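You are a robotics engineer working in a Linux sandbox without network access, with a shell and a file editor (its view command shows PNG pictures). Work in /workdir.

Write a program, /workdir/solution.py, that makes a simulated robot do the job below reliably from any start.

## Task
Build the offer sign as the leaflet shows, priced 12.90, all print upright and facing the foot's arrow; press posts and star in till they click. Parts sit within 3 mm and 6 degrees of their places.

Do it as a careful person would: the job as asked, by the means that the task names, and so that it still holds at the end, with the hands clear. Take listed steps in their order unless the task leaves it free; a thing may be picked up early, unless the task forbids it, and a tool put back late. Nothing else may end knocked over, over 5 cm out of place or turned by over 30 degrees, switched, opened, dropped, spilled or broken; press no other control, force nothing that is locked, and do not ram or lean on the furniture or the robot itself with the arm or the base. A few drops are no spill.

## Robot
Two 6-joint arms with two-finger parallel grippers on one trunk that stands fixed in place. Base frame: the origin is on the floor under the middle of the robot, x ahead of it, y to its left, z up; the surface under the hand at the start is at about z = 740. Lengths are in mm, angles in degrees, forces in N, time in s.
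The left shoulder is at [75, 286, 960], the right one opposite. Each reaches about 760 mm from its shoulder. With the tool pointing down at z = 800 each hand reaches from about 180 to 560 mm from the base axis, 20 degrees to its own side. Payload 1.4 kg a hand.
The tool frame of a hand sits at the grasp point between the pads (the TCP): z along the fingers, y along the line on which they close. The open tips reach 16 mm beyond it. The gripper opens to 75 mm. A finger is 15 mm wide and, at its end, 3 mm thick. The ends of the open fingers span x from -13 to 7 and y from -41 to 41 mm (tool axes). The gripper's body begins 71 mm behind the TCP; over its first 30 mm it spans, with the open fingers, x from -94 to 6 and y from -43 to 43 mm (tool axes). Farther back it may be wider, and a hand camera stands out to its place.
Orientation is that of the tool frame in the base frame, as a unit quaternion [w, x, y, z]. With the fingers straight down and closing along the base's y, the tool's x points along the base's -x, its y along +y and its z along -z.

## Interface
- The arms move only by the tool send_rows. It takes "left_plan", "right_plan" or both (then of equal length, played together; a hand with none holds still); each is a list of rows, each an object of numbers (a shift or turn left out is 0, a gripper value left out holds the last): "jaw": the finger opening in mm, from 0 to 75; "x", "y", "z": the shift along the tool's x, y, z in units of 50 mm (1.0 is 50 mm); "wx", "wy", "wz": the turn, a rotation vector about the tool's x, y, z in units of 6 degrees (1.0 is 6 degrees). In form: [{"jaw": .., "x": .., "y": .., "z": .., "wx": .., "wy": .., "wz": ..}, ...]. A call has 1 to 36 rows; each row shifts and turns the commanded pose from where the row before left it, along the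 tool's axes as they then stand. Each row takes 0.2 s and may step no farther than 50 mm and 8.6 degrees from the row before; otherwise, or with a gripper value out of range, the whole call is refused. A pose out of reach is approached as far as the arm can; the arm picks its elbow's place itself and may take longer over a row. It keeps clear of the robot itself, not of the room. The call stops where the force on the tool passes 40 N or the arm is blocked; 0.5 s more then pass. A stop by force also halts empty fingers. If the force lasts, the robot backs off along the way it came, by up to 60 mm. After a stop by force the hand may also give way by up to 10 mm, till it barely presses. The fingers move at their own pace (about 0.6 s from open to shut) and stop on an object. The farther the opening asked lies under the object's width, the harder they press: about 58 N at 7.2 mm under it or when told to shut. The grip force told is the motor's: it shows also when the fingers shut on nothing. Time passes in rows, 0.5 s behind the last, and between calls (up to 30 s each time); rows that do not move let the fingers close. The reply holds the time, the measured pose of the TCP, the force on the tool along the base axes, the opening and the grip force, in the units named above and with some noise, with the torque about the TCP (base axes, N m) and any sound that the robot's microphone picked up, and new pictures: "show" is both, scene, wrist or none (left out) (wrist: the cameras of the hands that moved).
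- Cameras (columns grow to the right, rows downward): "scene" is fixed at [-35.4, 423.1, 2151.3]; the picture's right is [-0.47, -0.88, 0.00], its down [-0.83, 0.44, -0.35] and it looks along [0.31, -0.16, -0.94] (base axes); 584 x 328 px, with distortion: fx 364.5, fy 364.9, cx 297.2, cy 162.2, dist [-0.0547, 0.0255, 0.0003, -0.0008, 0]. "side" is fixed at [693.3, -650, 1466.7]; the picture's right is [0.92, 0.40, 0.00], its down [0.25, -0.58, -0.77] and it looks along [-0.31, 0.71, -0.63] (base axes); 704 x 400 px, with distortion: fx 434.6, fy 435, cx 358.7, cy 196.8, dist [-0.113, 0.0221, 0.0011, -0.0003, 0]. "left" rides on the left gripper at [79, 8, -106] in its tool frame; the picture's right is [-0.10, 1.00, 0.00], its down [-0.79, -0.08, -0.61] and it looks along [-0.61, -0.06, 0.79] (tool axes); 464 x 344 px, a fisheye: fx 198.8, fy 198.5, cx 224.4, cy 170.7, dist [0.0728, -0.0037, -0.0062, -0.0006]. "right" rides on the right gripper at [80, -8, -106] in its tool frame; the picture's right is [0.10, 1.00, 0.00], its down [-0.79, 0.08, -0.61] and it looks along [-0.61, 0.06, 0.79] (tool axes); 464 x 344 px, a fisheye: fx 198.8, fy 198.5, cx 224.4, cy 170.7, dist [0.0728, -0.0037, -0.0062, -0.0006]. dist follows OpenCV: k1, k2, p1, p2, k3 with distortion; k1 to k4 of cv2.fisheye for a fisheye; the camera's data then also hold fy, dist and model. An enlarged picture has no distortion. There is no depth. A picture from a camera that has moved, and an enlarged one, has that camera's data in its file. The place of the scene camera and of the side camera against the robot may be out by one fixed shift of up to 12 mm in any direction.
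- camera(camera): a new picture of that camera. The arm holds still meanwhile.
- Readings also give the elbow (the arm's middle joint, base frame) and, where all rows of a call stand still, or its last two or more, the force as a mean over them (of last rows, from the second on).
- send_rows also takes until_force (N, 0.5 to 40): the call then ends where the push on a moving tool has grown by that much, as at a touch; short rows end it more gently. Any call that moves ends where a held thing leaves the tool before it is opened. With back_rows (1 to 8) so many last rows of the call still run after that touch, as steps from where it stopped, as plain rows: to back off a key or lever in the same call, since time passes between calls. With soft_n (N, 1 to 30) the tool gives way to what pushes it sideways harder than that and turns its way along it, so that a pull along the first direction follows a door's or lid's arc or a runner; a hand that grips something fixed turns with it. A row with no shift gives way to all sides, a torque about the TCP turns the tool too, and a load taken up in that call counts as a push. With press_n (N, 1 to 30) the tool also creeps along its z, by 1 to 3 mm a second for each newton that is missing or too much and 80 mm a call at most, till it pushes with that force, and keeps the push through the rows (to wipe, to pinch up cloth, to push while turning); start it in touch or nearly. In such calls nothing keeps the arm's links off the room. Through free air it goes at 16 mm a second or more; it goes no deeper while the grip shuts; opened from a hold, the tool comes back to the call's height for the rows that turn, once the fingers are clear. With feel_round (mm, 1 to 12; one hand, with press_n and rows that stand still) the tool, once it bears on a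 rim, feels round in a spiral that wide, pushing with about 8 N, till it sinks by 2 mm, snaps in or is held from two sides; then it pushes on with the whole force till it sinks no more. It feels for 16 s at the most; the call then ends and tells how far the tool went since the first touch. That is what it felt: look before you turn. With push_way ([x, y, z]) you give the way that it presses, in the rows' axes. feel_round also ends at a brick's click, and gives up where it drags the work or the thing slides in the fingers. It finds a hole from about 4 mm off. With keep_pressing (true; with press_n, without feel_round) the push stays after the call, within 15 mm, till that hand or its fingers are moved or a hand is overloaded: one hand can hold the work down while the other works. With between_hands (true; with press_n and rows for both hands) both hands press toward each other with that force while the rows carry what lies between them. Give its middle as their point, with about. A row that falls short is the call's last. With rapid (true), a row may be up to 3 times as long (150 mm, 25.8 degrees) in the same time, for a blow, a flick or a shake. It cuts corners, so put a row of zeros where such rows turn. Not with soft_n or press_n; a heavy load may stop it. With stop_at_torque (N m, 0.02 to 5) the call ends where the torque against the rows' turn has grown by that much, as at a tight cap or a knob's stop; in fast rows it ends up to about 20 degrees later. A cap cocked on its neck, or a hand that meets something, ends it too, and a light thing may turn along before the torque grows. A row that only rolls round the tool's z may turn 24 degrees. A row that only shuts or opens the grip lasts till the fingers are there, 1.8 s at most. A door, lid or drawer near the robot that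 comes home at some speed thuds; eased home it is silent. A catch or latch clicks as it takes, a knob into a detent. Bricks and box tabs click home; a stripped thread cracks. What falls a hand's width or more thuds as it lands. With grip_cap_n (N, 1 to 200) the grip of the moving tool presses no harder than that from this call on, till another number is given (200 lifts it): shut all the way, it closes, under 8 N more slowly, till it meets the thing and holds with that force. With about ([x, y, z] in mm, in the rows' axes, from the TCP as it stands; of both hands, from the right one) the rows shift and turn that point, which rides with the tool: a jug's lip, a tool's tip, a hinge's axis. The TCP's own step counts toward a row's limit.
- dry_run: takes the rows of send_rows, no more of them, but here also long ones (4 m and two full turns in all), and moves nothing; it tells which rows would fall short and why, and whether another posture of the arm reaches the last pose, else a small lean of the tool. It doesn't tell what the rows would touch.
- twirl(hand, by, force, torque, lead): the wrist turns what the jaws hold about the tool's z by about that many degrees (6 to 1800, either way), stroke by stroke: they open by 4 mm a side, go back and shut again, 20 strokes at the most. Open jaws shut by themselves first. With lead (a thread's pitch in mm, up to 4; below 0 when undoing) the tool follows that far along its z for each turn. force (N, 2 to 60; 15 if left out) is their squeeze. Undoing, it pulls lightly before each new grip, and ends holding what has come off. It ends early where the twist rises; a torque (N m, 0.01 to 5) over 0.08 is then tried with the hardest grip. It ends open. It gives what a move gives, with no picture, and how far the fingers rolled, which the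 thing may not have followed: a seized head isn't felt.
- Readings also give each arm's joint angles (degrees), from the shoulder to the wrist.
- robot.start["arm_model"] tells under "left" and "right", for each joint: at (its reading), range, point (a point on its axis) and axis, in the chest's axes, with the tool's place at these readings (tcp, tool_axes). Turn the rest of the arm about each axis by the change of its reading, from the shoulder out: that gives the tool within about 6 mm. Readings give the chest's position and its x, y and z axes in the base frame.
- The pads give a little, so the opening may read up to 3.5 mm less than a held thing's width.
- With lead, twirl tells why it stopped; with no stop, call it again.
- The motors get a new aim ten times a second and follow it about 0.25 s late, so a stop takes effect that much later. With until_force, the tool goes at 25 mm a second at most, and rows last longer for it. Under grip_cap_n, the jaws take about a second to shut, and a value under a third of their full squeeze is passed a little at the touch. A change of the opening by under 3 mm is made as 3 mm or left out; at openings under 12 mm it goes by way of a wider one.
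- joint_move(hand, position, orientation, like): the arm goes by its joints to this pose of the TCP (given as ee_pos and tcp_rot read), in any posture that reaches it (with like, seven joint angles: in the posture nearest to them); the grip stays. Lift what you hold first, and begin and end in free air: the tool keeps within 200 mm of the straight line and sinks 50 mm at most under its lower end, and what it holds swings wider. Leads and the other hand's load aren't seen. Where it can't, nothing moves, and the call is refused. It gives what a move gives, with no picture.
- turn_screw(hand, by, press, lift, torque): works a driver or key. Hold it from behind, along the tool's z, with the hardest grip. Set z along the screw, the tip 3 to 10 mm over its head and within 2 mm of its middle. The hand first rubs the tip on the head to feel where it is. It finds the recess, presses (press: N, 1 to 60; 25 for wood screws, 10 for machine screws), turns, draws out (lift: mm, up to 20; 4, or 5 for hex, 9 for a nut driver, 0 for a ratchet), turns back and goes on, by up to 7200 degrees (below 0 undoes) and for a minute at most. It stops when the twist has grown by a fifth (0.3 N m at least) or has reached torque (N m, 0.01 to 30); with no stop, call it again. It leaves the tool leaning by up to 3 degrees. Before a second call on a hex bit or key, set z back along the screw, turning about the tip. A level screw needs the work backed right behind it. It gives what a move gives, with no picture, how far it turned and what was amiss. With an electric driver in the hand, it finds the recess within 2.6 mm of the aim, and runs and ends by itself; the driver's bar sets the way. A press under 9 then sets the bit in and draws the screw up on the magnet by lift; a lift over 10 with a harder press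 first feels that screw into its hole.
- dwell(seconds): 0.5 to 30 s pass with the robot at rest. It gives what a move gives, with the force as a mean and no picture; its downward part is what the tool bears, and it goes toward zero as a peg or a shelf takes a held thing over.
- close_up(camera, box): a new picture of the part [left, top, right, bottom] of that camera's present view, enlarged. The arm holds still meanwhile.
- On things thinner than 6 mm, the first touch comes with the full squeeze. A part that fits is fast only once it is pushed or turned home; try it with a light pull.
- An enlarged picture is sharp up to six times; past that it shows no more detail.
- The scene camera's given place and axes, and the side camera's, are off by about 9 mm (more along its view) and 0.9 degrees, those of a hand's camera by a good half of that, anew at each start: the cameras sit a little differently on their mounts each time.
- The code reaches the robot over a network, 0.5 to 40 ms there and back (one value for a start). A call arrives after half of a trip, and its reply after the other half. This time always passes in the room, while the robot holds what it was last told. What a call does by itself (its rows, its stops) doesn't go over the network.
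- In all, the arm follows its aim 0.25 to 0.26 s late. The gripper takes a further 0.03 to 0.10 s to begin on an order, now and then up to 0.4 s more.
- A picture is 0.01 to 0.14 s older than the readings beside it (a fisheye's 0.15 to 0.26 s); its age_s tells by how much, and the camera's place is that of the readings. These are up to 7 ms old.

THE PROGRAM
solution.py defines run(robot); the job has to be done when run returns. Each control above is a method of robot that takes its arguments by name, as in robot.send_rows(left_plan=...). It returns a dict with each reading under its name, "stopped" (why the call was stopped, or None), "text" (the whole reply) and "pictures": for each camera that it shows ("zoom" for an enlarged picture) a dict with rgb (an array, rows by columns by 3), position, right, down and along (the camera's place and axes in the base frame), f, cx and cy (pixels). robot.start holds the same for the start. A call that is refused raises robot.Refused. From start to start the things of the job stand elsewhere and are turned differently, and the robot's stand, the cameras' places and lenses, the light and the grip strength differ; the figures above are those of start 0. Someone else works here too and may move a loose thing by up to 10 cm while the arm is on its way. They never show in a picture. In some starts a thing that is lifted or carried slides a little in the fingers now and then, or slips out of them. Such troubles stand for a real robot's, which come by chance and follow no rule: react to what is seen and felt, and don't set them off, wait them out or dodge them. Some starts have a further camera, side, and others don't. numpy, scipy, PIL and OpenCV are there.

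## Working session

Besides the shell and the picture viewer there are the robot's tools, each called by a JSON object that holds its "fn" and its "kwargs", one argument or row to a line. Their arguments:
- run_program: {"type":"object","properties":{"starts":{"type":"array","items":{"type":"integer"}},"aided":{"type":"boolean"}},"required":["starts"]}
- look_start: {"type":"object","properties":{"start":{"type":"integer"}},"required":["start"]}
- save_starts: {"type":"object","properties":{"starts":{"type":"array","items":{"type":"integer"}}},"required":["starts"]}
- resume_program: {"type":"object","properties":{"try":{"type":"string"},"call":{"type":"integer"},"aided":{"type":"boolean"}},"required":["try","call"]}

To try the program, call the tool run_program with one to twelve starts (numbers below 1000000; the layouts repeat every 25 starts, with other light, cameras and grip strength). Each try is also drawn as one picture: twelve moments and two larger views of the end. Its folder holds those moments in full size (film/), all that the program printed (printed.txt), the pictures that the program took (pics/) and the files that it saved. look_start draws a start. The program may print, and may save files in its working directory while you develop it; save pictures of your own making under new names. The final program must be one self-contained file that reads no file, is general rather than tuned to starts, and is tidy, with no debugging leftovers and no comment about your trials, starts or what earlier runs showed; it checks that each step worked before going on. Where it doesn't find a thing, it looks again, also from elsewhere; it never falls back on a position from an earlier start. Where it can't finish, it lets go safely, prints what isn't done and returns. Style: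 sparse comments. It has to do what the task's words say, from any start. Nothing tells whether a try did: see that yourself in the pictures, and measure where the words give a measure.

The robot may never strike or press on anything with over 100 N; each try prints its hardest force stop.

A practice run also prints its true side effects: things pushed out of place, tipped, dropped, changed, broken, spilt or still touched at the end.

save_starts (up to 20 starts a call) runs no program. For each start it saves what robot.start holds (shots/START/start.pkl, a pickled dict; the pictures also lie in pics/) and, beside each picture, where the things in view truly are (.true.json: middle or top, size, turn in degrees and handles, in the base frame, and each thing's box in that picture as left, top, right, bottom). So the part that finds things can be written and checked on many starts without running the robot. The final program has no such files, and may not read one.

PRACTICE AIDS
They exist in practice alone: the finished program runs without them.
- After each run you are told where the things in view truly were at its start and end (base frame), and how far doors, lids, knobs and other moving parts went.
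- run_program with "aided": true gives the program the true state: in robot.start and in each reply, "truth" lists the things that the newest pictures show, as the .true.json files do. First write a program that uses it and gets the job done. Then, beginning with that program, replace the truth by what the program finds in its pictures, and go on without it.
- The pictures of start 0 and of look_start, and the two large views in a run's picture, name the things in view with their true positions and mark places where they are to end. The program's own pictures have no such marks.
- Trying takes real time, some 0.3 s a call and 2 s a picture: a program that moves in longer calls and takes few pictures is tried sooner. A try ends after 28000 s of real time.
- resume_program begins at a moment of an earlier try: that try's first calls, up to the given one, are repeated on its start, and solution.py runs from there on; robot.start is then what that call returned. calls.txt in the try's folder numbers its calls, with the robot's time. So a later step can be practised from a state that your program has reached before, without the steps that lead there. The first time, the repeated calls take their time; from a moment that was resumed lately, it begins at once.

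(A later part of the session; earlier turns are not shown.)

```bash
cd /workdir && cat src/g_plan.py
```

```text
# ---------------------------------------------------------------- how to take each part and bring it to its seat

PAD = np.array([-1.0, 0, 8])
SPARE = 18


def grips(xs, zs, pitches, yaws=(0, 180)):
    """Hand poses, in a part's axes, that bring the middle of the pads to these places."""
    return many(lambda x, z, pitch, yaw: tool((x, 0, z), yaw, pitch) @ shift(*-PAD), xs, zs, pitches, yaws)


def width_in(grip, size):
    return float(np.round(np.abs(grip[:2, 1]) @ size))


class Kind(NamedTuple):
    grips: np.ndarray
    size: tuple  # between the pads, along x and y
    end: tuple  # half sizes of the end that enters
    lean: tuple  # how far one corner of that end is dipped to lead the way, along x and y
    aside: tuple  # how far from the walls that corner is set down
    rolls: tuple  # how far askew the fingers may take it, if it stands out of reach otherwise
    weight: float
    clicks: bool = False


ROLLS = (0, -3, 3, -6, 6, -9, 9, -13, 13)
POST_GRIPS = grips([0], (70, 95, 120, 145, 172), (0, 15, 30, 45, 58, 70, 82), (0, 90, 180, 270))
POST_KIND = Kind(POST_GRIPS, (24, 18), (12, 9), (6, 8), (4, 4), (0,), 1.6, True)
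SLAT_KIND = Kind(grips((-40, -20, 0, 20, 40), [32], range(-40, 41, 10)), (0, 5), (99.5, 0), (2.5, 0), (2.5, 0), ROLLS, 0.5)
CASSETTE_KIND = SLAT_KIND._replace(grips=grips(range(-10, 31, 5), [14], range(-15, 16, 5), [180]), size=(0, 18), weight=0.9)
CASSETTE_KIND = CASSETTE_KIND._replace(grips=np.r_[CASSETTE_KIND.grips, turn(z=180) @ CASSETTE_KIND.grips])
TILE_KIND = Kind(grips((-7, 0, 7), [58.5], (-35, -25, -12, 0, 12, 20, 25, 32)), (0, 5), (19, 2.5), (3, 12), (2.6, 2.6), ROLLS, 0.1)
RAIL_KIND = Kind(grips((-30, 0, 30), [12.5], range(-30, 31, 10)), (0, 22), (0, 0), (0, 0), (0, 0), range(-28, 29, 4), 1.0)
STAR_KIND = Kind(grips([0], (52, 64), range(-60, 61, 10)), (0, 5), (15, 2.5), (5, 12), (4, 2.6), ROLLS, 0.2, True)


def leaned(kind, corner, height, aside=1.0, lean=1.0):
    """A part's pose over the mouth that it enters, with the leading corner at this height."""
    (x, y), (along, across) = corner * kind.aside * aside, corner * kind.lean * lean
    return shift(-x, -y, height) @ turn(-across, along, about=np.r_[corner * kind.end, 0])


def ease(degrees):
    """The worth of being this far from the joints' limits."""
    return np.where(degrees < -1, -np.inf, np.minimum(degrees, 14) / 2 - 1.5 * np.maximum(4 - degrees, 0))


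def leeway(gap):
    """The worth of a gap round the hand."""
    return np.where(gap < 1, -np.inf, np.minimum(gap, 10) / 2 - np.maximum(4 - gap, 0))


def backed(G, distance, along_fingers):
    return G @ shift(z=-distance) if along_fingers else shift(z=distance) @ G


def clear_of(thing, G, least, along_fingers):
    """The hand backed from G till the thing is no longer between its fingers."""
    poses = np.array([backed(G, distance, along_fingers) for distance in range(least, 130, 10)])
    return poses[np.argmax(np.r_[hand_gaps(poses[:-1], 0, [thing]) > 8, True])]


def hidden(M, kind, G, things):
    """The share of a part's end that these things hide from the camera of the hand at G."""
    eye = apply(G, (80, 0, -106))
    d = apply(M, [(x * kind.end[0], y, z) for x in (-0.8, 0, 0.8) for y in (-4, 4) for z in (8, 20)]) - eye
    length = np.linalg.norm(d, axis=1)
    return np.mean(cast(eye, d / length[:, None], things)[0] < length - 12)


class Way(NamedTuple):
    merit: float
    arm: Arm
    index: int  # of the grip
    take: np.ndarray  # the hand in the part's axes as it takes it
    grip: np.ndarray  # and as it holds it
    seat: np.ndarray  # the part in the foot's axes
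    corner: np.ndarray
    short: float  # how far over the seat the hand has to stop


class Step:
    """One part's place in the sign, and every way in which a hand can put it there."""

    def __init__(self, part, kind, seats, mouth, built):
        self.part, self.kind, self.depth, self.built = part, kind, mouth - seats[0][2, 3], built
        self.sideways, self.way, self.entered, self.clicked, self.done = kind is POST_KIND, None, False, False, False
        corners = np.array(list(itertools.product(*[(-1.0, 1.0) if lean else (0.0,) for lean in kind.lean])))
        self.lane = [(0, 40 if kind.clicks else 25)]
        if kind is TILE_KIND:  # it comes down clear of its neighbour, and leads with the corner by the ear or the decimal point
            x = seats[0][0, 3]
            corners = corners[corners[:, 0] == np.sign(x) * np.sign(abs(x) - 45)]
            self.lane = [(-np.sign(x) * 6, height) for height in (62, 24)]
        alone = [Frame('part', flat(0, 0, 0, TABLE + 300), part.shape)]
        heights = np.r_[0:48:3, 48:self.depth:10]
        self.rows, self.keys, self.values = [], [], []
        for index, grip in enumerate(kind.grips):
            width = width_in(grip, kind.size)
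            own = hand_gaps(alone[0].pose @ grip, width + 12, alone, 12.5)
            for seat in seats if own >= 2 else ():
                S = flat(0, 0, 0) @ seat
                others = [f for f in built if f.shape is not part.shape or norm((f.pose - S)[:3, 3]) > 1]
                lowered = many(lambda z: S @ shift(z=z) @ grip, heights[heights <= self.depth])
                down = np.minimum(hand_gaps(lowered, width + 12, others), hand_gaps(lowered, width, others))
                first = np.flatnonzero(np.r_[True, down < min(down[-1], 4)])[-1]
                if down[-1] < 1 or heights[first] > (40 if self.depth > 100 else 0):
                    continue
                for corner in corners:
                    keys = np.array([S @ shift(x, 0, self.depth) @ leaned(kind, corner, z) @ grip for x, z in (self.lane[0], (0, -3))]
                                    + [S @ shift(z=heights[first]) @ grip])
                    gap = min(hand_gaps(keys, width, others).min(), down[first:].min(), own + 2)
                    self.rows.append((index, seat, corner, heights[first]))
                    self.keys.append(shift(z=-TABLE) @ keys)
                    self.values.append(leeway(gap) - 0.1 * heights[first] - 8 * hidden(keys[1] @ inv(grip), kind, keys[1], others))
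        self.keys, self.allowed = np.array(self.keys), np.ones(len(self.rows), bool)
        self.indices, self.seats = (np.array([row[k] for row in self.rows]) for k in (0, 1))
        pads, pitches = spread(kind.grips, PAD[None])[:, 0], np.arccos(-kind.grips[:, 2, 2]) / DEG
        self.values = self.values - (0.03 * pitches + 0.03 * np.abs(pads[:, 0]) + 0.03 * pads[:, 2])[self.indices]
        wrists = spread(kind.grips, np.array([(-44.0, 0, -240)]))[:, 0]
        self.feeble = kind.clicks & (np.linalg.norm((wrists - pads)[:, :2], axis=1) > 100)  # the wrist gives before it clicks

    def corner(self):
        """The part's corner that leads the way."""
        return np.r_[self.way.corner * self.kind.end, 0]

    def takes(self, cell, arm, ignore=()):
        """For each grip, how well this arm can take the part where it stands, and the hand's pose for it."""
        kind, here, worth = self.kind, self.part.pose, np.full(len(self.kind.grips), -np.inf)
        if self.part.parent in cell.hands():
            worth[self.way.index] = 12 if arm.held is self.part else -np.inf
            return worth, kind.grips
        rolls = np.array([0] if self.entered else kind.rolls)
        takes = np.array([[turn(x=roll, about=apply(grip, PAD)) @ grip for roll in rolls] for grip in kind.grips])
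        G = here @ takes
        q = arm.posture(np.stack([G, backed(G, 40, self.sideways), shift(z=25) @ G], axis=2))
        merit = ease(room(q).min(-1) + 3) - (0.15 * abs(rolls) if kind is RAIL_KIND else 0.5 * abs(rolls) + 0.05 * rolls ** 2)
        things, best = cell.without(self.part, *ignore), merit.argmax(1)
        for k in np.unique(self.indices):
            for r in np.argsort(-merit[k])[:5]:
                if merit[k, r] + 5 > worth[k]:
                    gap = cell.clearance(arm, q[k, r], width_in(kind.grips[k], kind.size) + SPARE, things=things, alone=True).min()
                    if merit[k, r] + leeway(gap) > worth[k]:
                        worth[k], best[k] = merit[k, r] + leeway(gap), r
        return worth - self.feeble * (15 if self.entered else 2), takes[np.arange(len(best)), best]

    def merits(self, arm, taking, feet):
        """For each pose of the foot, the merit of each row."""
        static = self.values + taking[self.indices]
        merits, rows = np.full((len(feet), len(static)), -np.inf), np.flatnonzero(np.isfinite(static) & self.allowed)
        for k in range(0, len(feet) if len(rows) else 0, 100):
            q = arm.posture(feet[k:k + 100, None, None] @ self.keys[rows][:, 2 * self.entered::2])
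            merits[k:k + 100, rows] = static[rows] + ease(room(q).min(-1))
        return merits

    def best(self, cell, foot, offers, things):
        """The best way that is also clear of these things, given each arm's takes; or None."""
        best = None
        for arm, (taking, takes) in offers.items():
            merits = self.merits(arm, taking, foot[None])[0]
            for k in np.argsort(-merits)[:40]:
                if merits[k] + 5 > (best.merit if best else -np.inf):
                    index, seat, corner, short = self.rows[k]
                    q = arm.posture(foot @ self.keys[k][2 * self.entered:])
                    P, r = arm.balls(q)
                    links = gaps(apply(flat(0, 0, 0) @ inv(foot), P[:, r > 35]), r[r > 35], self.built)
                    merit = merits[k] + leeway(min(cell.clearance(arm, q, 30, things=things, alone=True).min() / 2.5, links.min()))
                    if merit > (best.merit if best else -np.inf):
                        best = Way(merit, arm, index, takes[index], self.kind.grips[index], seat, corner, short)
        return best


# ---------------------------------------------------------------- sliding the foot to where both arms can work on it

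SLIDING_FORCE = 11.5
SOLE = np.array(list(itertools.product(span(105, 5), span(30, 3), [0])))


class Handle(NamedTuple):
    thing: Frame
    grip: np.ndarray  # in that thing's axes
    on_foot: np.ndarray
    width: float
    sideways: bool
    worth: float


def handles(cell, foot, posts):
    """The grips by which the foot can be slid: on an empty socket, or low on one of these fast posts."""
    found, sign = [], cell.family(foot)[1:]
    for grip, roll in itertools.product(grips((-SOCKET_X, SOCKET_X), [22.5], (-12, 0, 12, 24, 35, 45, 53), (0, 90, 180, 270)), (0, -9, 9)):
        rolled = turn(*roll * cross(grip[:3, 1], EZ), about=apply(grip, PAD)) @ grip
        found.append(Handle(foot, rolled, rolled, width_in(grip, (36, 30)), False, 0.2 if roll else 1 + 0.1 * min(0.95, -grip[2, 2])))
    for post, grip in itertools.product(posts, grips([0], (55, 75), (45, 58, 70), (0, 90, 180, 270))):
        found.append(Handle(post, grip, inv(foot.pose) @ post.pose @ grip, width_in(grip, POST_KIND.size), True, 0.6))
    return [h for h in found if hand_gaps(np.array([backed(foot.pose @ h.on_foot, back, h.sideways) for back in (0, 20, 40)]),
                                          h.width + SPARE, sign).min() > 2]


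def footprint(shape):
    middle, half = shape.boxes[0]
    x, y = np.meshgrid(span(half[0], 2 + int(half[0] / 8)), span(half[1], 2 + int(half[1] / 8)))
    edge = (np.abs(x) == half[0]) | (np.abs(y) == half[1]) | (half[1] > 20) & (np.abs(x) % 40 < 8)
    return np.c_[x[edge], y[edge], np.zeros(edge.sum())]


def ground(things, table, overhang):
    """A map of the table that tells how far off the nearest of these things is, or the edge and an overhang."""
    P = np.c_[GRID.reshape(-1, 2), np.full(GRID[..., 0].size, TABLE + 9)]
    distances = [box_gap(P, t.pose, t.shape.boxes[:1]) for t in things if t.parent is None]
    return np.min(distances + [inset(table, P) + overhang], axis=0).reshape(GRID.shape[:2])


def ground_gaps(poses, shape, distances):
    """The room round a thing that lies in each of these poses."""
    cells = np.rint((spread(poses, footprint(shape))[..., :2] - GRID[0, 0]) / CELL).astype(int)
    cells = np.clip(cells, 0, np.array(distances.shape) - 1)
    return distances[cells[..., 0], cells[..., 1]].min(-1)


def flats(places):
    poses = spin(2, places[:, 2])
    poses[:, :2, 3], poses[:, 2, 3] = places[:, :2], TABLE
    return poses


def planar(M):
    return np.r_[M[:2, 3], yaw_of(M)]


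def effort(a, b):
    return np.hypot(np.linalg.norm((a - b)[..., :2], axis=-1), 2.0 * wrap(a - b)[..., 2])


def slide(*places):
    """Poses along straight stretches between places on the table."""
    path = [places[0]]
    for goal in places[1:]:
        d = np.r_[(goal - path[-1])[:2], wrap(goal[2] - path[-1][2])]
        path += list(path[-1] + d * np.linspace(0, 1, int(effort(goal, path[-1]) / 8) + 2)[1:, None])
    return flats(np.array(path))


def sliding_strain(arm, q, F, onward):
    """The joints' lead that overcomes the foot's friction on its way from one pose to the next."""
    P = apply(F, SOLE)
    v = apply(onward, SOLE) - P
    forces = SLIDING_FORCE * v / (np.linalg.norm(v, axis=1)[:, None] + 1e-6) / len(P)
    return arm.strain(forces.sum(0), F[:3, 3], cross(P - F[:3, 3], forces).sum(0) / 1000, q)


def best_stroke(cell, path, handles, things):
    """The arm and handle that take the foot farthest along a path, and how far."""
    best = (0, None, None, 0)
    for arm, handle in itertools.product([arm for arm in cell.arms if not arm.held], handles):
        q = arm.posture(np.r_[[backed(path[0] @ handle.on_foot, 40, handle.sideways)], path @ handle.on_foot])
        count, q = np.argmin(np.r_[room(q[1:]) > np.minimum(np.arange(len(path)), 3), False]) * (room(q[0]) > -4), q[1:]
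        if count > 1 and count * handle.worth > best[0]:
            aims = q[:count - 1] + [sliding_strain(arm, *a) for a in zip(q[:count - 1], path, path[1:])]
            gap = cell.clearance(arm, q[:count], handle.width + 20, things=things, alone=True)
            free = (room(aims) > -5) & (gaps(*arm.balls(aims), [STAND], floor=0) > 0)
            count = np.argmin(np.r_[np.r_[True, free] & (gap > 6), False])
            if count > 1 and count * handle.worth > best[0]:
                best = (count * handle.worth, arm, handle, count)
    return best[1:]


def can_slide(cell, path, handles, things):
    for _ in range(5):
        count = best_stroke(cell, path, handles, things)[2]
        if count == len(path) or count < 4:
            return count == len(path)
        path = path[count - 2:]
    return False


class Floor:
    """The places that the foot can be slid to, the first being where it is, and the way to each."""

    def __init__(self, cell, handles, things):
        start = planar(cell.foot.pose)
        self.distances = ground(things + [STAND], cell.table, 50)
        places = np.r_[[start], list(itertools.product(np.arange(260, 790, 17.5), np.arange(-300, 320, 17.5), range(0, 360, 10)))]
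        gap = ground_gaps(flats(places), FOOT, self.distances)
        clear = gap > np.minimum(gap[0] - 4 + effort(places, start) / 16, 15)
        places, gap = places[clear], gap[clear]
        feet = flats(places)
        holds = sum(room(arm.posture(feet @ h.on_foot)) > 6 for arm in cell.arms if not arm.held for h in handles if h.worth > 0.5)
        toll = 1 + np.maximum(40 - gap, 0) / 20 + 3 / (holds + 0.1)
        tree = KDTree(np.c_[places[:, :2], feet[:, :2, 0] * 2 / DEG])
        graph = tree.sparse_distance_matrix(tree, 33, output_type='coo_matrix')
        graph.data *= toll[graph.col]
        self.places, self.gap = places, gap
        self.length, self.previous = dijkstra(graph.tocsr(), indices=0, return_predecessors=True)

    def path(self, goal):
        nodes, corners = [goal], [0]
        while nodes[0]:
            nodes.insert(0, self.previous[nodes[0]])
        while len(nodes) > 1:
            for k in range(len(nodes) - 1, 0, -1):
                gap = ground_gaps(slide(*self.places[[nodes[0], nodes[k]]]), FOOT, self.distances)
                if gap.min() > min(self.gap[nodes[:k + 1]].min() - 3, 25):
                    break
            nodes = nodes[k:]
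            corners.append(nodes[0])
        return slide(*self.places[corners])


def want(merit, enough):
    return np.clip(enough - merit, 0, 60) ** 2 / 6


class Outlook:
    """How hard the steps that are left would be with the foot at one place or another."""

    def __init__(self, cell, loose):
        self.cell, self.steps, self.known = cell, [step for step in cell.steps if not step.done], {}
        self.gone = cell.family(cell.foot) + loose
        self.posts, self.options = [step for step in self.steps if step.kind is POST_KIND], [None]
        if len(self.posts) == 2 and not self.posts[0].entered:
            parts = [step.part for step in self.posts]
            self.options = list(itertools.product([parts] if any(arm.held for arm in cell.arms) else [parts, parts[::-1]], (1, -1)))

    def share_out(self, option):
        """Settles which post comes first, and on which side."""
        for step, part, sign in zip(self.posts, option[0], (1, -1)) if option else ():
            step.part, step.allowed = part, step.seats[:, 0, 3] * sign * option[1] > 0

    def offers(self, step):
        """Each arm's takes for a step, and the things that are still in the way by then."""
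        if (step, step.part) not in self.known:
            gone = self.gone + [s.part for s in self.steps[:self.steps.index(step) + 1]]
            self.known[step, step.part] = {arm: step.takes(self.cell, arm, gone) for arm in self.cell.arms}, self.cell.without(*gone)
        return self.known[step, step.part]

    def rough(self, step, feet):
        return want(np.max([step.merits(arm, taking, feet).max(1) for arm, (taking, _) in self.offers(step)[0].items()], axis=0), 18)

    def exact(self, step, feet):
        ways = [step.best(self.cell, F, *self.offers(step)) for F in feet]
        return want(np.array([way.merit if way else -np.inf for way in ways]), 23)

    def total(self, rate, feet, loss):
        """Adds the steps' losses to those given, the next step's counting most; shares out the posts to suit the first place."""
        def add(loss, step):
            alive = np.argsort(loss)[:min(np.sum(loss < loss.min() + 700), 600 if step.kind is POST_KIND else len(loss))]
            more = np.full(len(feet), np.inf)
            more[alive] = rate(step, feet[alive])
            return loss + (np.maximum(more, 4 * more - 300) if step is self.steps[0] else more)

        loss = functools.reduce(add, self.steps[len(self.posts):], loss)
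        either = []
        for option in self.options:
            self.share_out(option)
            either.append(functools.reduce(add, self.posts, loss))
        self.share_out(self.options[np.argmin(either, axis=0)[0]])
        return np.min(either, axis=0)

    def better_path(self, handles, things):
        """The way to a place that is better for the foot by more than the trouble of getting there, or None."""
        floor = Floor(self.cell, handles, things)
        feet = flats(floor.places)
        gap = ground_gaps(feet, FOOT, ground(things, self.cell.table, 20))
        cost = 6 + 0.025 * floor.length + 0.05 * np.maximum(60 - gap, 0) + np.where((gap < 15) | (feet[:, 0, 3] > 560), np.inf, 0)
        loss, order = self.total(self.rough, feet, cost), []
        for k in np.argsort(loss)[:min(np.isfinite(loss).sum(), 2000)]:
            if len(order) < 30 and np.all(effort(floor.places[order], floor.places[k]) > 24):
                order.append(k)
        order, cost[0] = [0] + order, 0
        for k in np.argsort(self.total(self.exact, feet[order], cost[order])):
            if order[k] == 0:
                return None
            path = floor.path(order[k])
            if can_slide(self.cell, path, handles, things):
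                return path
```

```bash
cd /workdir && cat src/i_build.py; cat ex/e6.py; cat src/dbg.py
```

```text
# ---------------------------------------------------------------- the job

IN_HAND, SLIP = np.array([1.5, 0.25, 1.5, 0.3, 1.0, 0.3]), np.array([2.5, 0.1, 2.5, 0.1, 2, 0.1])


class Job(Stock):
    def look(self, eyes, points, *subjects, guesses=(), doubt=None, tag=''):
        """Fits what these cameras see round the points, provided that each group of subjects is there.

        guesses: other places to try for the first subject; doubt: makes it less sure if it is not found at once."""
        jobs, thing = [(self.picture(eye, points), self.things) for eye in eyes], subjects[0][0]
        before = thing.local
        for tries in (500, 2500):
            trials = []
            for thing.local in (before, *guesses):
                fit = self.fit(jobs, tries)
                lost = [group[0] for group in subjects if fit.support(*group) < 0.25 or fit.weakest(*group) < 0.12]
                if not lost:
                    trials.append((fit.evidence(thing) - 0.3 * fit.state @ fit.state - 3 * (len(trials) > 0), fit, fit.state))
                if not guesses: trace(fit, tag)
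                fit.undo()
            if trials:
                _, fit, state = max(trials, key=lambda trial: trial[0])
                fit.move(state)
                if guesses: trace(fit, tag); log('    guesses', np.array([t[0] for t in trials]))
                return fit.accept()
            thing.local = before
            if guesses: trace(fit, tag + '_lost')
            for arm in eyes:
                self.belief.loosen(arm.hand, 2 * PLAY)
            if doubt:
                doubt()
        raise Trouble(f'the {lost[0].name} is not where it was')

    def shake(self, step, sigmas, keep=1.0):
        """Allows for a part's play between the pads."""
        grip = step.way.grip
        self.belief.loosen(step.part, np.abs(np.kron(np.eye(2), grip[:3, :3])) @ sigmas, keep, apply(grip, PAD))

    def check_grip(self, step, eyes, points, *subjects, tag=''):
        """Looks how a part sits in the hand, as it may have slid."""
        part, arm = step.part, step.way.arm
        if arm.opening < 2:
            raise Trouble(f'the {part.name} has slipped out')
        over = np.concatenate(part.shape.corners)[:, 2].max() - apply(inv(part.local), (0, 0, 16))[2]
        guesses = [part.local @ shift(z=-slid) for slid in np.arange(8, min(over, 45), 8)]
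        guesses += [shift(x=slid) @ part.local for slid in (-24, -12, 12, 24) if slid * arm.hand.pose[2, 0] < 6]
        self.shake(step, SLIP)
        self.look(eyes, np.r_[points, outline(part), outline(part) - 20 * EZ], [part], *subjects, guesses=guesses,
                  doubt=lambda: self.shake(step, 3 * SLIP), tag=tag)
        log('in hand', delta(inv(step.way.grip), part.local))

    def grasp(self, arm, thing, grip, width, sideways=False):
        """Shuts the hand on a thing, at a pose given in the thing's axes."""
        def goal(back=0):
            return backed(thing.pose @ grip, back, sideways)

        def doubt():
            self.belief.loosen(thing, 3 * (SEATED if thing.parent else LOOSE))

        self.park(self.other(arm))
        self.travel(arm, np.clip(arm.posture(clear_of(thing, goal(), 40, sideways)), LOW, HIGH), jaw=width + SPARE)
        self.belief.loosen(thing, WOBBLE * (thing.shape is TILE))
        self.look([arm], around(apply(goal(), PAD), 110), self.family(thing.chain()[-1]), tag='near')
        self.glide(arm, goal(24), rest=3)
        self.look([arm], around(apply(goal(), PAD), 50), [thing], doubt=doubt, tag='close')
        self.settle(arm, goal(24), 2.5, PAD, 3)
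        self.glide(arm, goal(), 6, free=False)
        self.settle(arm, goal(), 1.2, PAD, 3)
        log('grasp miss', delta(goal(), arm.hand.pose))
        arm.hold(3, jaw=0)
        log('shut', arm.opening, delta(goal(), arm.hand.pose))
        if abs(arm.opening - width + 0.7) > 2:
            raise Trouble(f'the {thing.name} is not between the fingers')

    def release(self, arm, thing, extra, sideways):
        """Opens the fingers and draws them off the thing that they are on."""
        arm.weight = 0.0
        arm.relax()
        G = arm.hand.pose
        arm.held.attach(None)
        arm.held = None
        arm.hold(3, jaw=min(arm.opening + extra, 75))
        self.settle(arm, G, 3, PAD, 2)
        goal = clear_of(thing, G, 30, sideways)
        self.glide(arm, goal, 8, free=False, rest=2)
        self.settle(arm, goal, 6, PAD, 3)

    def leave(self, arm, handle=None):
        """Lets go of a thing that lies on the table."""
        thing, pivot = arm.held, apply(inv(arm.held.local), PAD)
        try:
            self.release(arm, handle.thing if handle else thing, SPARE, bool(handle and handle.sideways))
        finally:
            if thing.parent is None:
                thing.local = flat(*planar(thing.pose))
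                self.belief.loosen(thing, (5, 5, 0, 0, 0, 3), 0, pivot)
        self.glide(arm, shift(z=40) @ arm.hand.pose, rest=3)
        self.look([arm], outline(*self.family(thing)), self.family(thing), tag='left')
        log(thing.name, 'at', planar(thing.pose), truths().get('sign foot', [{}])[0].get('centre'))

    def drag(self, arm, handle, path):
        """Slides the foot along a path."""
        foot = self.foot
        self.grasp(arm, handle.thing, handle.grip, handle.width, handle.sideways)
        foot.attach(arm.hand)
        arm.held = foot
        for attempt in range(3):
            path = path if attempt == 0 else slide(planar(foot.pose), planar(path[-1]))
            q = arm.posture(path @ inv(foot.local))
            strains = np.array([sliding_strain(arm, *a) for a in zip(q, path, path[1:])])
            arm.bear(0.7 * strains[0], 4, 0)
            arm.play(q[1:], (1 + GIVE) * strains, 2)
            arm.relax()
            log('drag', planar(foot.pose), planar(path[-1]), 'tilt %.1f z %.1f' % (tilt_of(foot.pose), foot.pose[2, 3]), arm.force)
            if effort(planar(foot.pose), planar(path[-1])) < 8:
                break
        self.leave(arm, handle)

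    def place_foot(self):
        """Slides the foot to where the steps that are left can be done."""
        foot = self.foot
        loose = [self.rail] * (self.rail.parent is None)
        things = self.without(*self.family(foot), *loose)
        for _ in range(7):
            holds = handles(self, foot, [step.part for step in self.steps[:2] if step.clicked])
            outlook = Outlook(self, loose)
            path = outlook.better_path(holds, things)
            log('foot goal', None if path is None else planar(path[-1]))
            if loose:
                self.clear_way(foot.pose[None] if path is None else path)
            if path is None:
                break
            arm, handle, count = best_stroke(self, path, holds, things + loose)
            if arm is None:
                raise Trouble('the foot is out of reach')
            log('stroke', arm.side, count, len(path), handle.thing.name, 'w%.2f' % handle.worth)
            self.drag(arm, handle, path[:count])
        outlook = Outlook(self, [])
        outlook.total(outlook.exact, foot.pose[None], np.zeros(1))

    def clear_way(self, path):
        """Lays the rail aside if it is in the way of the foot or of the work round it."""
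        rail, step = self.rail, self.steps[-2]
        swept, last = ([Frame('foot', M, FOOT) for M in poses] for poses in (path[::-2], path[-1:]))
        distances = np.minimum(ground(swept, self.table, 99), ground(last, self.table, 99) - 20)
        if ground_gaps(rail.pose, RAIL, distances) > 12:
            return
        places = flats(np.array(list(itertools.product(range(220, 700, 20), range(-500, 560, 20), range(0, 360, 20)))))
        gap = ground_gaps(places, RAIL, np.minimum(distances - 5, ground(self.without(rail), self.table, 0)))
        places, gap = places[gap > 15], gap[gap > 15]
        options = []
        for arm in [arm for arm in self.arms if not arm.held]:
            taking, takes = step.takes(self, arm)
            for k in np.argsort(-taking)[:3]:
                q = arm.posture(np.stack([places @ takes[k], shift(z=40) @ places @ takes[k]], axis=1))
                merit = taking[k] + ease(room(q).min(1)) + np.minimum(gap, 60) / 8 - 0.2 * np.arccos(-takes[k][2, 2]) / DEG
                merit -= np.abs(q[:, 0] - arm.posture(rail.pose @ takes[k])).sum(1) / 100
                for i in np.argsort(-merit)[:20]:
                    space = self.clearance(arm, q[i], 40, things=self.without(rail), alone=True).min()
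                    options.append(Way(merit[i] + leeway(space / 2), arm, k, takes[k], takes[k], places[i], None, 0))
        step.way = way = max(options, key=lambda way: way.merit, default=None)
        if way is None or not np.isfinite(way.merit):
            raise Trouble('there is no room to lay the rail aside')
        log('rail to', planar(way.seat), way.arm.side, way.merit)
        self.pick(step)
        self.travel(way.arm, way.arm.posture(shift(z=25) @ way.seat @ inv(rail.local)))
        self.check_grip(step, [way.arm], outline(rail), tag='aside')
        self.glide(way.arm, shift(z=-3) @ way.seat @ inv(rail.local), 6, free=False)
        self.leave(way.arm)

    def pick(self, step):
        part, (_, arm, _, take, grip, *_) = step.part, step.way
        self.grasp(arm, part, take, width_in(grip, step.kind.size), step.sideways)
        top, off = part.pose[2, 3] + 45, delta(take, inv(part.pose) @ arm.hand.pose) * [1, 0, 1, 0, 1, 0]
        part.parent, part.local, arm.held = arm.hand, inv(grip @ nudge(off)), part
        self.shake(step, IN_HAND, keep=0)
        if step.entered:
            return
        arm.weight, upright = step.kind.weight, arm.hand.pose
        arm.bear(0, 2, 0)
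        rise = 45
        for _ in range(3):
            self.glide(arm, shift(z=rise) @ upright, 6, free=False, rest=3)
            log('lifted', arm.opening)
            self.check_grip(step, [arm], outline(part), tag='held')
            if part.pose[2, 3] > top - 9:
                return
            rise += top - part.pose[2, 3]
        raise Trouble(f'the {part.name} does not come up')

    def choose(self, step):
        offers = {arm: step.takes(self, arm) for arm in self.arms}
        way = step.best(self, self.foot.pose, offers, self.without(step.part, *self.family(self.foot)))
        if way:
            p = apply(way.grip, PAD)
            log("==", step.part.name, way.arm.side, 'm%.0f x%.0f z%.0f yaw%.0f p%.0f r%.0f s%.0f' % (way.merit, p[0], p[2], np.degrees(np.arctan2(-way.grip[0, 1], way.grip[1, 1])), np.degrees(np.arccos(-way.grip[2, 2])), norm(delta(way.take, way.grip)[3:]), way.short), way.corner)
        return way

    def host(self, step):
        """What a part goes into, and its seat in that thing's axes."""
        host = self.cassette if step.kind is TILE_KIND else self.rail if step.kind is STAR_KIND else self.foot
        return host, inv(self.seats.get(host, np.eye(4))) @ step.way.seat

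    def mouth(self, step):
        """The part's pose as its end is level with the mouth that it enters."""
        host, seat = self.host(step)
        return host.pose @ seat @ shift(z=step.depth)

    def over(self, step, height, aside=1.0, lean=1.0, twist=0.0, x=0.0):
        """The hand's pose that holds the part over its mouth."""
        swing = shift(x) @ turn(z=twist, about=step.corner())
        return self.mouth(step) @ swing @ leaned(step.kind, step.way.corner, height, aside, lean) @ inv(step.part.local)

    def tip(self, step):
        """How far the leading corner is beyond the two walls that it is to meet, and how deep in the mouth."""
        signs = step.way.corner
        return (apply(inv(self.mouth(step)) @ step.part.pose, step.corner()) - step.corner()) * np.r_[signs + (signs == 0), -1]

    def depth(self, step):
        return -delta(self.mouth(step), step.part.pose)[2]

    def watch(self, step):
        """Brings the other hand's camera to bear on the mouth; tells the cameras that see it and the points to look at."""
        arm, watcher = step.way.arm, self.other(step.way.arm)
        half = np.maximum(step.part.shape.boxes[0][1] * [1, 1, 0], 18) + 12
        points = apply(self.mouth(step), half * np.array(list(itertools.product((-1, 1), repeat=3))))
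        busy = arm.posture(np.array([self.over(step, step.way.short - step.depth, 0, 0), self.over(step, 0)]))
        side = arm.hand.pose[:3, 1] * [1, 1, 0]
        return [arm] + [watcher] * self.face(watcher, points, [side + 0.55 * EZ, -side + 0.55 * EZ], busy), points

    def hover(self, step, eyes, points, height, tolerance):
        """Brings the part's leading corner to a place over the mouth, by sight."""
        arm, part = step.way.arm, step.part
        for _ in range(3):
            tip = apply(part.local, step.corner())
            self.glide(arm, self.over(step, height), 5, free=False)
            miss = self.settle(arm, self.over(step, height), tolerance / 2, tip, 5)
            arm.hold(2)
            before = self.tip(step)
            self.look(eyes, np.r_[points, around(apply(arm.hand.pose, tip), 10)], [part], doubt=lambda: self.shake(step, 2 * SLIP), tag='mouth')
            off = apply(arm.hand.pose, tip) - apply(self.over(step, height), tip)
            log('hover', height, 'miss %.1f' % miss, 'seen', self.tip(step) - before, 'at', self.tip(step), 'hand', delta(inv(step.way.grip), part.local))
            if norm(off[:2]) < tolerance:
                break

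    def guide(self, step, *stages):
        """Leads the part through stages: rows, height, share of the way aside and of the lean, twist, pull to each wall, push down."""
        arm, M = step.way.arm, self.mouth(step)
        rows = np.concatenate([np.linspace(a[1:], b[1:], b[0] + 1)[1:] for a, b in zip(stages, stages[1:])])
        G = np.array([self.over(step, *row[:4]) for row in rows])
        q, tip = arm.posture(G), spread(G @ step.part.local, step.corner()[None] * rows[-1, 2])[:, 0]
        forces = np.c_[rows[:, 4:6] * step.way.corner, -rows[:, 6]] @ M[:3, :3].T
        arm.play(q, arm.strain(forces, tip, q=q))
        log('  guide', *['%g' % v for v in stages[-1][1:]], self.tip(step), delta(M, step.part.pose)[3:])
        return self.tip(step)

    def enter(self, step):
        """Sets the leading corner into the mouth, draws it to the walls and stands the part up; tells if it went in."""
        above = (0, 6, 1, 1, 0, 0, 0, 0)
        if not step.kind.lean[1]:
            tip = self.guide(step, above, (6, -5, 1, 1, 0, 0, 0, 0), (5, -5, 0, 1, 0, 0.8, 0, 0), (8, -8, 0, 0, 0, 0.8, 0, 1))
            return self.depth(step) > 4.5 and np.abs(tip[:2]).max() < 5
        stage, pull = (2, -3, 1, 1, 0, 0, 0, 1.5), np.array([1.0, 1.0])
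        tip = self.guide(step, above, (6, -3, 1, 1, 0, 0, 0, 0), stage)
        for _ in range(3):
            if tip[2] < -3 or tip[:2].max() > 4 or np.any(tip[:2] < -4 - np.array(step.kind.aside)):
                return False
            lightly, firmly = (5, -2, 0, 1, 0, *pull, 0.3), (3, -6, 0, 1, 0, *pull, 2)
            tip, stage = self.guide(step, stage, lightly, firmly), firmly
            if tip[2] > 3:
                break
            pull += 0.8 * (tip[:2] < 0)
        if np.abs(tip[:2]).max() > 4.5:
            return False
        tip = self.guide(step, stage, (8, -7, 0, 0, 0, 0.8, 0.8, 2.5))
        for twist in (2, -2):
            if tip[2] < 5:
                tip = self.guide(step, *[(4, -8, 0, 0, t, 0.6, 0.6, 2) for t in (0, twist, 0)])
        return tip[2] > 5 and np.abs(tip[:2]).max() < 5

    def insert(self, step):
        """Carries the part to its mouth and starts it in; tells the cameras that watch."""
        arm, (x, height) = step.way.arm, step.lane[0]
        self.travel(arm, np.clip(arm.posture(self.over(step, height, x=x)), LOW - 2, HIGH + 2))
        eyes, points = self.watch(step)
        for attempt in range(4):
            self.check_grip(step, eyes, points, self.family(self.foot), tag='hover')
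            if len(step.lane) > 1:
                for x, height in step.lane[attempt > 0:]:
                    self.glide(arm, self.over(step, height, x=x), 5, free=False)
                    self.settle(arm, self.over(step, height, x=x), 2, tries=3)
                self.hover(step, eyes, points, height - 4, 2)
            self.hover(step, eyes, points, 6, 1.5)
            if self.enter(step):
                return eyes
            arm.relax()
            self.glide(arm, shift(z=20) @ arm.hand.pose, 5, free=False, rest=3)
        raise Trouble(f'the {step.part.name} does not go in')

    def lower(self, step):
        """Takes the part down as far as the hand can, and presses it till it clicks if it is to."""
        arm, short = step.way.arm, step.way.short
        start, end, clicks = -self.depth(step), short - step.depth, self.clicks
        try:
            self.guide(step, (0, start, 0, 0, 0, 0, 0, 1), (3 + int(abs(end - start) / 6), end, 0, 0, 0, 0, 0, 0.5),
                       (3, end, 0, 0, 0, 0, 0, 0 if short else 3))
            for force in (8, 13, 17, 20, 23, 26) if step.kind.clicks else ():
                strain = arm.strain(-force * EZ, step.part.pose[:3, 3])
                if self.clicks > clicks or not arm.can_bear(strain) or gaps(*arm.balls(arm.q + strain), [STAND], floor=0)[0] < -5:
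                    break
                arm.bear(strain, 3)
                log('press', force, strain, self.clicks)
        finally:
            step.clicked |= step.kind.clicks and self.clicks > clicks

    def let_go(self, step):
        part, (host, _) = step.part, self.host(step)
        step.entered, step.allowed = True, np.all(step.seats == step.way.seat, axis=(1, 2))
        self.seats[part] = step.way.seat
        try:
            self.release(step.way.arm, part, 12, step.sideways)
        finally:
            if part.parent is None:
                part.attach(host)
                self.belief.loosen(part, SEATED, keep=0)

    def seated(self, step, eyes):
        """Looks whether a part that was let go has come down on its seat."""
        part, (_, seat) = step.part, self.host(step)
        guesses = [seat @ shift(z=z) for z in np.arange(delta(seat, part.local)[2], 2, -5)] * (not step.clicked)
        part.local = seat
        self.belief.loosen(part, SEATED / 8 if step.clicked else SEATED + [0, 0, 0.7, 0, 0, 0] + WOBBLE * (part.shape is TILE), keep=0)
        self.look(eyes, outline(part), [part], guesses=guesses, doubt=lambda: self.belief.loosen(part, 4 * SEATED), tag='seated')
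        off = delta(self.foot.pose @ step.way.seat, part.pose)
        log('seated', off, delta(seat, part.local))
        return step.clicked if step.kind.clicks else min(off[2], delta(seat, part.local)[2] + 1) < 2.5 and norm(off[3:]) < 5.5

    def do(self, step):
        for _ in range(3):
            way = self.choose(step)
            if way is None or way.merit < 0:
                self.place_foot()
                way = self.choose(step)
            if way is None:
                raise Trouble(f'no hand can bring the {step.part.name} to its seat')
            step.way = way
            if way.arm.held is not step.part:
                self.pick(step)
            eyes = self.watch(step)[0] if step.entered else self.insert(step)
            self.lower(step)
            self.let_go(step)
            step.done = self.seated(step, eyes)
            if step.done:
                return
        raise Trouble(f'the {step.part.name} does not go home')

    def retreat(self, arm):
        """Takes a hand, with the part that it may hold, out of whatever it is at."""
        arm.relax()
        step = next((step for step in self.steps if step.part is arm.held), None)
        if arm.held is self.foot:
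            self.leave(arm)
        elif step and arm.opening < 2:
            raise Dropped(f'the {arm.held.name} was dropped')
        elif step and step.way.corner is not None and self.depth(step) > min(0.6 * step.depth, 30) and norm(self.tip(step)[:2]) < 6:
            self.let_go(step)
        elif not arm.held and self.clearance(arm, arm.q)[0] < 10:
            arm.hold(3, jaw=min(arm.opening + 12, 75))
        for _ in range(8):
            if self.clearance(arm, arm.q, load=arm.load(), alone=True)[0] < 15:
                self.glide(arm, shift(z=25) @ arm.hand.pose, 8, free=False)

    def persist(self, action, *arguments):
        for attempt in range(6):
            try:
                if attempt:
                    for arm in self.arms:
                        self.retreat(arm)
                    self.take_stock()
                return action(*arguments)
            except (Trouble, self.robot.Refused) as trouble:
                say('TROUBLE', trouble)
                if attempt == 5:
                    raise


class Dropped(Exception):
    pass
def run(robot):
    try:
        if 'CKS' in globals():
            j,e=resumed(robot); j.figures=e['figs']
        else:
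            j=Job(robot); j.survey(); j.figures=j.persist(j.read_tiles); j.list_steps(j.figures); checkpoint(j,'survey',dict(figs=j.figures))
        if not getattr(j,'placed',0): j.take_stock(); j.persist(j.place_foot); j.placed=1
        for k,st in enumerate(j.steps):
            if not st.done: checkpoint(j,'step%d'%k,dict(figs=j.figures)); j.persist(j.do,st)
        for arm in j.arms: j.park(arm)
        say('DONE')
    except Trouble as e: say('GAVE UP',e)
    except Exception: say(traceback.format_exc()[-400:])
# ---- development only
import pickle, time, io, base64, zlib, traceback
np.set_printoptions(precision=1,suppress=True,linewidth=200)
def overlay(view,targets,scene,scale=1.5,gap=5):
    e=Edges(view,targets,scene,[],gap)
    im=cv2.resize(view.rgb[:,:,::-1],None,fx=scale,fy=scale,interpolation=cv2.INTER_CUBIC)
    for u in e.uv: cv2.circle(im,tuple(np.rint(((u+.5)*scale-.5)*8).astype(int).tolist()),6,(255,0,255),-1,cv2.LINE_AA,3)
    return im
DBG=dict(n=0,calls=0,t=0,reply=None,truth=None,log=open('log.txt','w'))
def log(*a):
    print(f"[{DBG['calls']} {DBG['t']:.0f}s]",*a,file=DBG['log'],flush=True)
def say(*a): log(*a); print(f"[{DBG['calls']} {DBG['t']:.0f}s]",*a)
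def trace(F,tag=''):
    n=DBG['n']+1
    for v,t in F.jobs:
        DBG['n']+=1; cv2.imwrite(f"o_{DBG['n']:03d}_{tag}_{v.camera.name}.jpg",overlay(v,t,F.scene),[1,88])
    seen=[t for t in dict.fromkeys(F.targets) if F.targets.count(t)>=10]
    log(f'  fit#{n}',tag,'d%.1f'%norm(F.state),' '.join('%s %.0f/%.0f'%(t.name[:4]+t.name[4:].partition(' ')[2][:1],100*F.support(t),100*F.weakest(t)) for t in seen))
_call=Cell.call
def call(self,name,**a):
    r=_call(self,name,**a); DBG['calls']+=1; DBG['t']=r.get('time_s',DBG['t']); DBG['reply']=r
    if r.get('truth'): DBG['truth']=r['truth']
    extra=[l[:250] for l in r['text'].splitlines() if l.strip() and 'allow a turn' not in l and not l.startswith(('time_s','left_','right_','chest','picture','zoom','stops so far','stopped in'))] if name!='close_up' else []
    if r['stopped'] or extra: log('   !',name,r['stopped'],extra)
    return r
Cell.call=call
def truths():
    T={}
    for t in DBG['truth'] or []: T.setdefault(t['name'],[]).append(t)
    return T
def _globals():
    return {k:v for k,v in globals().items() if isinstance(v,(type,Shape,Kind,Frame)) and (not isinstance(v,type) or v.__module__==Frame.__module__)}
def checkpoint(job,tag,extra=None):
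    ids={id(v):k for k,v in _globals().items()}; ids[id(job.robot)]='robot'; ids[id(FINGERS[0])]='F0'; ids[id(FINGERS[1])]='F1'
    class P(pickle.Pickler):
        def persistent_id(s,o):
            if isinstance(o,np.ndarray) and o.dtype==np.uint8 and o.ndim==3: return 'rgb %d %d'%o.shape[:2]
            return ids.get(id(o))
    b=io.BytesIO(); steps=job.steps; job.steps=[]
    P(b).dump((job,dict(extra or {},t=DBG['t'],st=[{k:getattr(s,k) for k in ('part','way','entered','clicked','done','allowed')} for s in steps]),DBG['calls']))
    job.steps=steps
    open(f"ck_{DBG['calls']:04d}_{tag}.b64",'w').write(base64.b64encode(zlib.compress(b.getvalue())).decode())
def restore(robot,text):
    G=_globals(); G.update(robot=robot,F0=FINGERS[0],F1=FINGERS[1])
    class U(pickle.Unpickler):
        def persistent_load(s,k): return np.zeros([int(v) for v in k.split()[1:]]+[3],np.uint8) if k.startswith('rgb ') else G[k]
    job,extra,DBG['calls']=U(io.BytesIO(zlib.decompress(base64.b64decode(text)))).load()
    return job,extra

def snap(j,tag):
    eyes,points=DBG['eyes']; e=eyes[-1]
    v=j.picture(e,points); DBG['n']+=1; cv2.imwrite(f"o_{DBG['n']:03d}_{tag}_{e.side}.jpg",overlay(v,j.things,j.things+j.hands()),[1,88])

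def rectify(j,eyes,part):
    v=j.picture(eyes[-1],outline(part)); P=np.concatenate(part.shape.corners); lo,hi=P.min(0)-6,P.max(0)+6; k=7 if hi[0]<60 else 5
    sg=np.sign(apply(inv(part.pose),v.camera.pose[:3,3])[1])
    x,z=np.meshgrid(np.arange(lo[0],hi[0],1/k),np.arange(hi[2],lo[2],-1/k)); y=sg*(2.5 if hi[0]<60 else 9)
    im=sample(v.rgb,v.project(apply(part.pose,np.dstack([x,0*x+y,z])))[0])[:,:,::-1].copy()
    for e in part.shape.edges:
        if abs(e[:,1]-y).max()<.1: cv2.line(im,*[(int((p[0]-lo[0])*k),int((hi[2]-p[2])*k)) for p in e],(255,0,255),1)
    cv2.imwrite('rect_%s.png'%part.name.split()[-1],im)

_glide=Cell.glide
def glide(self,arm,G,*a,**k):
    _glide(self,arm,G,*a,**k); d=apply(arm.hand.pose,PAD)-apply(G,PAD)
    if norm(d)>7: log('   glide miss',arm.side,d,'want',arm.posture(G),'q',arm.q,'lead',arm.lead(),'bias',arm.bias)
Cell.glide=glide
_seated=Job.seated
def seated(self,step,eyes):
    r=_seated(self,step,eyes)
    if DBG.get('rect') and step.part.name in DBG['rect']: rectify(self,eyes,step.part)
    return r
Job.seated=seated
DBG['rect']=['price cassette']
```

```bash
cd /workdir && cat ed.py lg.sh t12.py mk.py mock.py t2.py dev.py; ls runs | tail -12
```

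```text
def sub(p,*pairs):
    p='/workdir/'+p; s=open(p).read()
    for a,b in zip(pairs[::2],pairs[1::2]):
        assert s.count(a)==1,(p,a,s.count(a)); s=s.replace(a,b)
    open(p,'w').write(s)
def between(p,a,b,new):
    p='/workdir/'+p; s=open(p).read(); assert s.count(a)==1,(p,a,s.count(a)); i=s.index(a); k=s.index(b,i+1) if b else len(s)
    open(p,'w').write(s[:i]+new+s[k:])
#!/bin/bash
# lg.sh RUN [pattern]
grep -E "${2:-==|hover [0-9]|guide|seated \[|click|TROUBLE|!}" runs/$1/log.txt | sed 's/^\[\([0-9]*\) [0-9]*s\]/\1/; s/  */ /g; s/\[ /[/g; s/\] hand \[.*/]/; s/\. \]/]/g' | cut -c1-${W:-140}
from ck import *
from mock import show
def job(path):
    j,e,c=load('runs/'+path+'.b64'); j.list_steps(e['figs'])
    for s,d in zip(j.steps,e['st']): s.__dict__.update(d)
    return j
if __name__=='__main__':
  for p in sys.argv[1:]:
    j=job(p); print(p,planar(j.foot.pose),j.walls.local[:2,3],[a.offsets().round(1) for a in j.arms],[(a.root.local-a.base)[:3,3].round() for a in j.arms])
    O=Outlook(j,[])
    O.total(O.exact,j.foot.pose[None],np.zeros(1))
    for st in O.steps:
        off,things=O.offers(st)
        print('  ',show(j,st,st.best(j,j.foot.pose,off,things)),{a.side[0]:(int(np.isfinite(t).sum()),round(float(t.max()),1),round(float(st.merits(a,t,j.foot.pose[None]).max()),1),round(float(st.merits(a,0*np.nan_to_num(t,neginf=0)+12,j.foot.pose[None]).max()),1)) for a,(t,_) in off.items()})
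import sys,glob
parts=[open(f).read().rstrip('\n')+'\n' for f in sorted(glob.glob('/workdir/src/[a-z]_*.py'))]
for f in sys.argv[1:]:
    if f.endswith('.py'): parts.append(open('/workdir/'+f).read())
cks=[sorted(glob.glob('/workdir/runs/'+f.replace(':','/ck_*')+'.b64'))[-1] for f in sys.argv[1:] if not f.endswith('.py')]
if cks:
    print(cks)
    parts.append('CKS='+repr([open(c).read() for c in cks])+'''
def resumed(robot):
    both=[restore(robot,c) for c in CKS]
    k=int(np.argmin([sum(norm(a.reading[:3,3]-robot.start[a.side+'_ee_pos']) for a in j.arms)+0.1*abs(e.get('t',0)-robot.start.get('time_s',0)) for j,e in both]))
    j,e=restore(robot,CKS[k]); j.list_steps(e['figs'])
    for s,d in zip(j.steps,e['st']): s.__dict__.update({k:v for k,v in d.items() if k!='allowed' or len(v)==len(s.rows)})
    return j,e
''')
open('/workdir/solution.py','w').write('\n\n'.join(parts))
compile(open('/workdir/solution.py').read(),'s','exec')
from lay import *
class R:
    class Refused(Exception): pass
LEAF={1:(700,345,-82),3:(745,335,-82),5:(668,362,-97),7:(708,368,-85),8:(658,311,-83),10:(675,355,-88),11:(700,385,-87),12:(655,372,-88)}
def mock(s,steps=None):
    r=R(); r.start=pickle.load(open(f'shots/{s}/start.pkl','rb')); j=Job(r); T=TT(s)
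    j.foot.local=T['sign foot']; j.rail.local=T['top rail']; j.cassette.local=T['price cassette']; j.leaflet.local=flat(*LEAF.get(s,(700,370,-88)))
    for b in j.blocks: b.local=T[b.name]
    j.things=[j.leaflet,j.foot,j.rail,j.cassette,*j.blocks,j.name,j.header,j.star,*j.tiles,*j.posts]
    fx=min(outline(*j.things)[:,0].min()-15,240); j.table=np.array([[-1,0,fx],[1,0,-955],[0,1,-650],[0,-1,-520.]])
    j.list_steps(dict(zip('951027',j.tiles))); return j
def show(j,st,w):
    if not w: return st.part.name[:6]+' NONE'
    p=apply(w.grip,PAD); pit=np.degrees(np.arcsin(-w.grip[2,0])); yaw=np.degrees(np.arctan2(-w.grip[0,1],w.grip[1,1]))
    return f"{st.part.name[:4]} {w.arm.side[0]} m{w.merit:.0f} x{p[0]:.0f} z{p[2]:.0f} y{yaw:.0f} p{pit:.0f} r{norm(delta(w.take,w.grip)[3:]):.0f} s{w.short:.0f}"
if __name__=='__main__':
  for s in map(int,sys.argv[1:]):
    t=time.time(); j=mock(s); t1=time.time()
    things=j.without(j.foot,j.rail); P=foot_places(j,j.foot,j.steps,things,j.table,[j.foot]); t2=time.time()
    print(s,planar(j.foot.pose).round(),'->',P[:3].tolist(),'t %.1f %.1f'%(t1-t,t2-t1))
    F=flat(*P[0]); print('   ',' | '.join(show(j,st,st.best(j,F,{a:st.takes(j,a,[j.foot]) for a in j.arms},things)) for st in j.steps))
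    path=slide_path(j,j.foot,P[0],things,j.table); out=[]
    while path is not None:
        a,g,n=best_stroke(j,path,things); out.append((a.side,n)); path=path[n-2:] if n<len(path) else None
    print('   ',out,'%.1f'%(time.time()-t2))
from mock import *
for s in map(int,sys.argv[1:]):
    t0=time.time(); j=mock(s); t1=time.time(); things=j.without(j.foot,j.rail); O=Outlook(j,[j.rail]); H=handles(j,j.foot,[]); path=O.better_path(H,things); t2=time.time()
    out=[]; F=j.foot.pose if path is None else path[-1]
    while path is not None:
        a,g,n=best_stroke(j,path,H,things); out.append((a.side[0],int(n))); path=path[n-2:] if n<len(path) else None
    L=O.total(O.exact,F[None],np.zeros(1))
    W=[st.best(j,F,*O.offers(st)) for st in j.steps]
    print(s,planar(j.foot.pose).round(),'->',planar(F).round(),'L%.0f'%L[0],out,'t %.0f %.0f'%(t1-t0,t2-t1),' | '.join(show(j,st,w) for st,w in zip(j.steps,W) if not w or w.merit<16 or st.sideways),flush=True)
import pickle,json,glob,sys,time,os
for f in sorted(glob.glob('/workdir/src/[a-z]_*.py')): exec(compile(open(f).read(),f,'exec'))
from mont import mont
np.set_printoptions(precision=2,suppress=True,linewidth=170)
def campose(p):
    R=np.array([p['right'],p['down'],p['along']],float).T; u,_,v=np.linalg.svd(R); return pose(p['position'],u@v)
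def overlay(view,targets,scene,scale=2,gap=5):
    e=Edges(view,targets,scene,[],gap)
    im=cv2.resize(view.rgb[:,:,::-1],None,fx=scale,fy=scale,interpolation=cv2.INTER_CUBIC)
    for u in e.uv: cv2.circle(im,tuple(np.rint(((u+.5)*scale-.5)*8).astype(int).tolist()),6,(255,0,255),-1,cv2.LINE_AA,3)
    return im
def truth(s):
    th={}
    for f in glob.glob(f'/workdir/shots/{s}/pics/*.true.json'):
        for t in json.load(open(f))['things']: th.setdefault(t['name'],{})[tuple(t['centre'])]=t
    return {k:list(v.values()) for k,v in th.items()}
from scipy.spatial.transform import Rotation as Rot
def rpose(r,h):
    q=r[h+'_tcp_rot']; return pose(r[h+'_ee_pos'],Rot.from_quat([q[1],q[2],q[3],q[0]]).as_matrix())
def true_scene(s):
    T=truth(s)
    if 'post block' not in T:
        a,b=T['sign post'][:2]; T['post block']=[dict(centre=(np.array(a['centre'])+b['centre'])/2,yaw=a['yaw'])]
    g=lambda n:flat(*T[n][0]['centre'][:2],T[n][0]['yaw']); c=spread(.4,.4,.05,.02,.02,.4)
    foot=Frame('foot',g('sign foot'),FOOT,cov=c); rail=Frame('rail',g('top rail'),RAIL,cov=c); cas=Frame('cas',g('price cassette'),CASSETTE,cov=c)
    pb=Frame('pb',g('post block'),POST_BLOCK,cov=c); tb=Frame('tb',g('tile block'),TILE_BLOCK,cov=c); sb=Frame('sb',g('name slat'),SLAT_BLOCK,cov=c)
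    kids=[Frame('post',shift(x,0,8),POST,pb) for x in(-40,40)]+[Frame('tile',shift(x,y,8),TILE,tb) for x in(-70,0,70) for y in(-32,32)]
    kids+=[Frame('name',shift(0,0,8),NAME,sb),Frame('header',shift(0,55,8),HEADER,sb),Frame('star',shift(0,-55,8),STAR,sb)]
    return [foot,rail,cas,pb,tb,sb],kids
def log(*a): print(*a)
def trace(*a): pass
def put(arm,q):
    G=forward(arm.base,q)[-1]; x,y,z,w=Rot.from_matrix(G[:3,:3]).as_quat(); s=arm.side
    arm.lost=True; arm.read({s+'_ee_pos':G[:3,3],s+'_tcp_rot':[w,x,y,z],s+'_gripper_width':arm.opening,s+'_ft_force':[0,0,0]})
035_start1
035_start12
035_start3
035_start4
035_start5
035_start9
036_start1
036_start12
036_start3
036_start5
036_start6
036_start9
```

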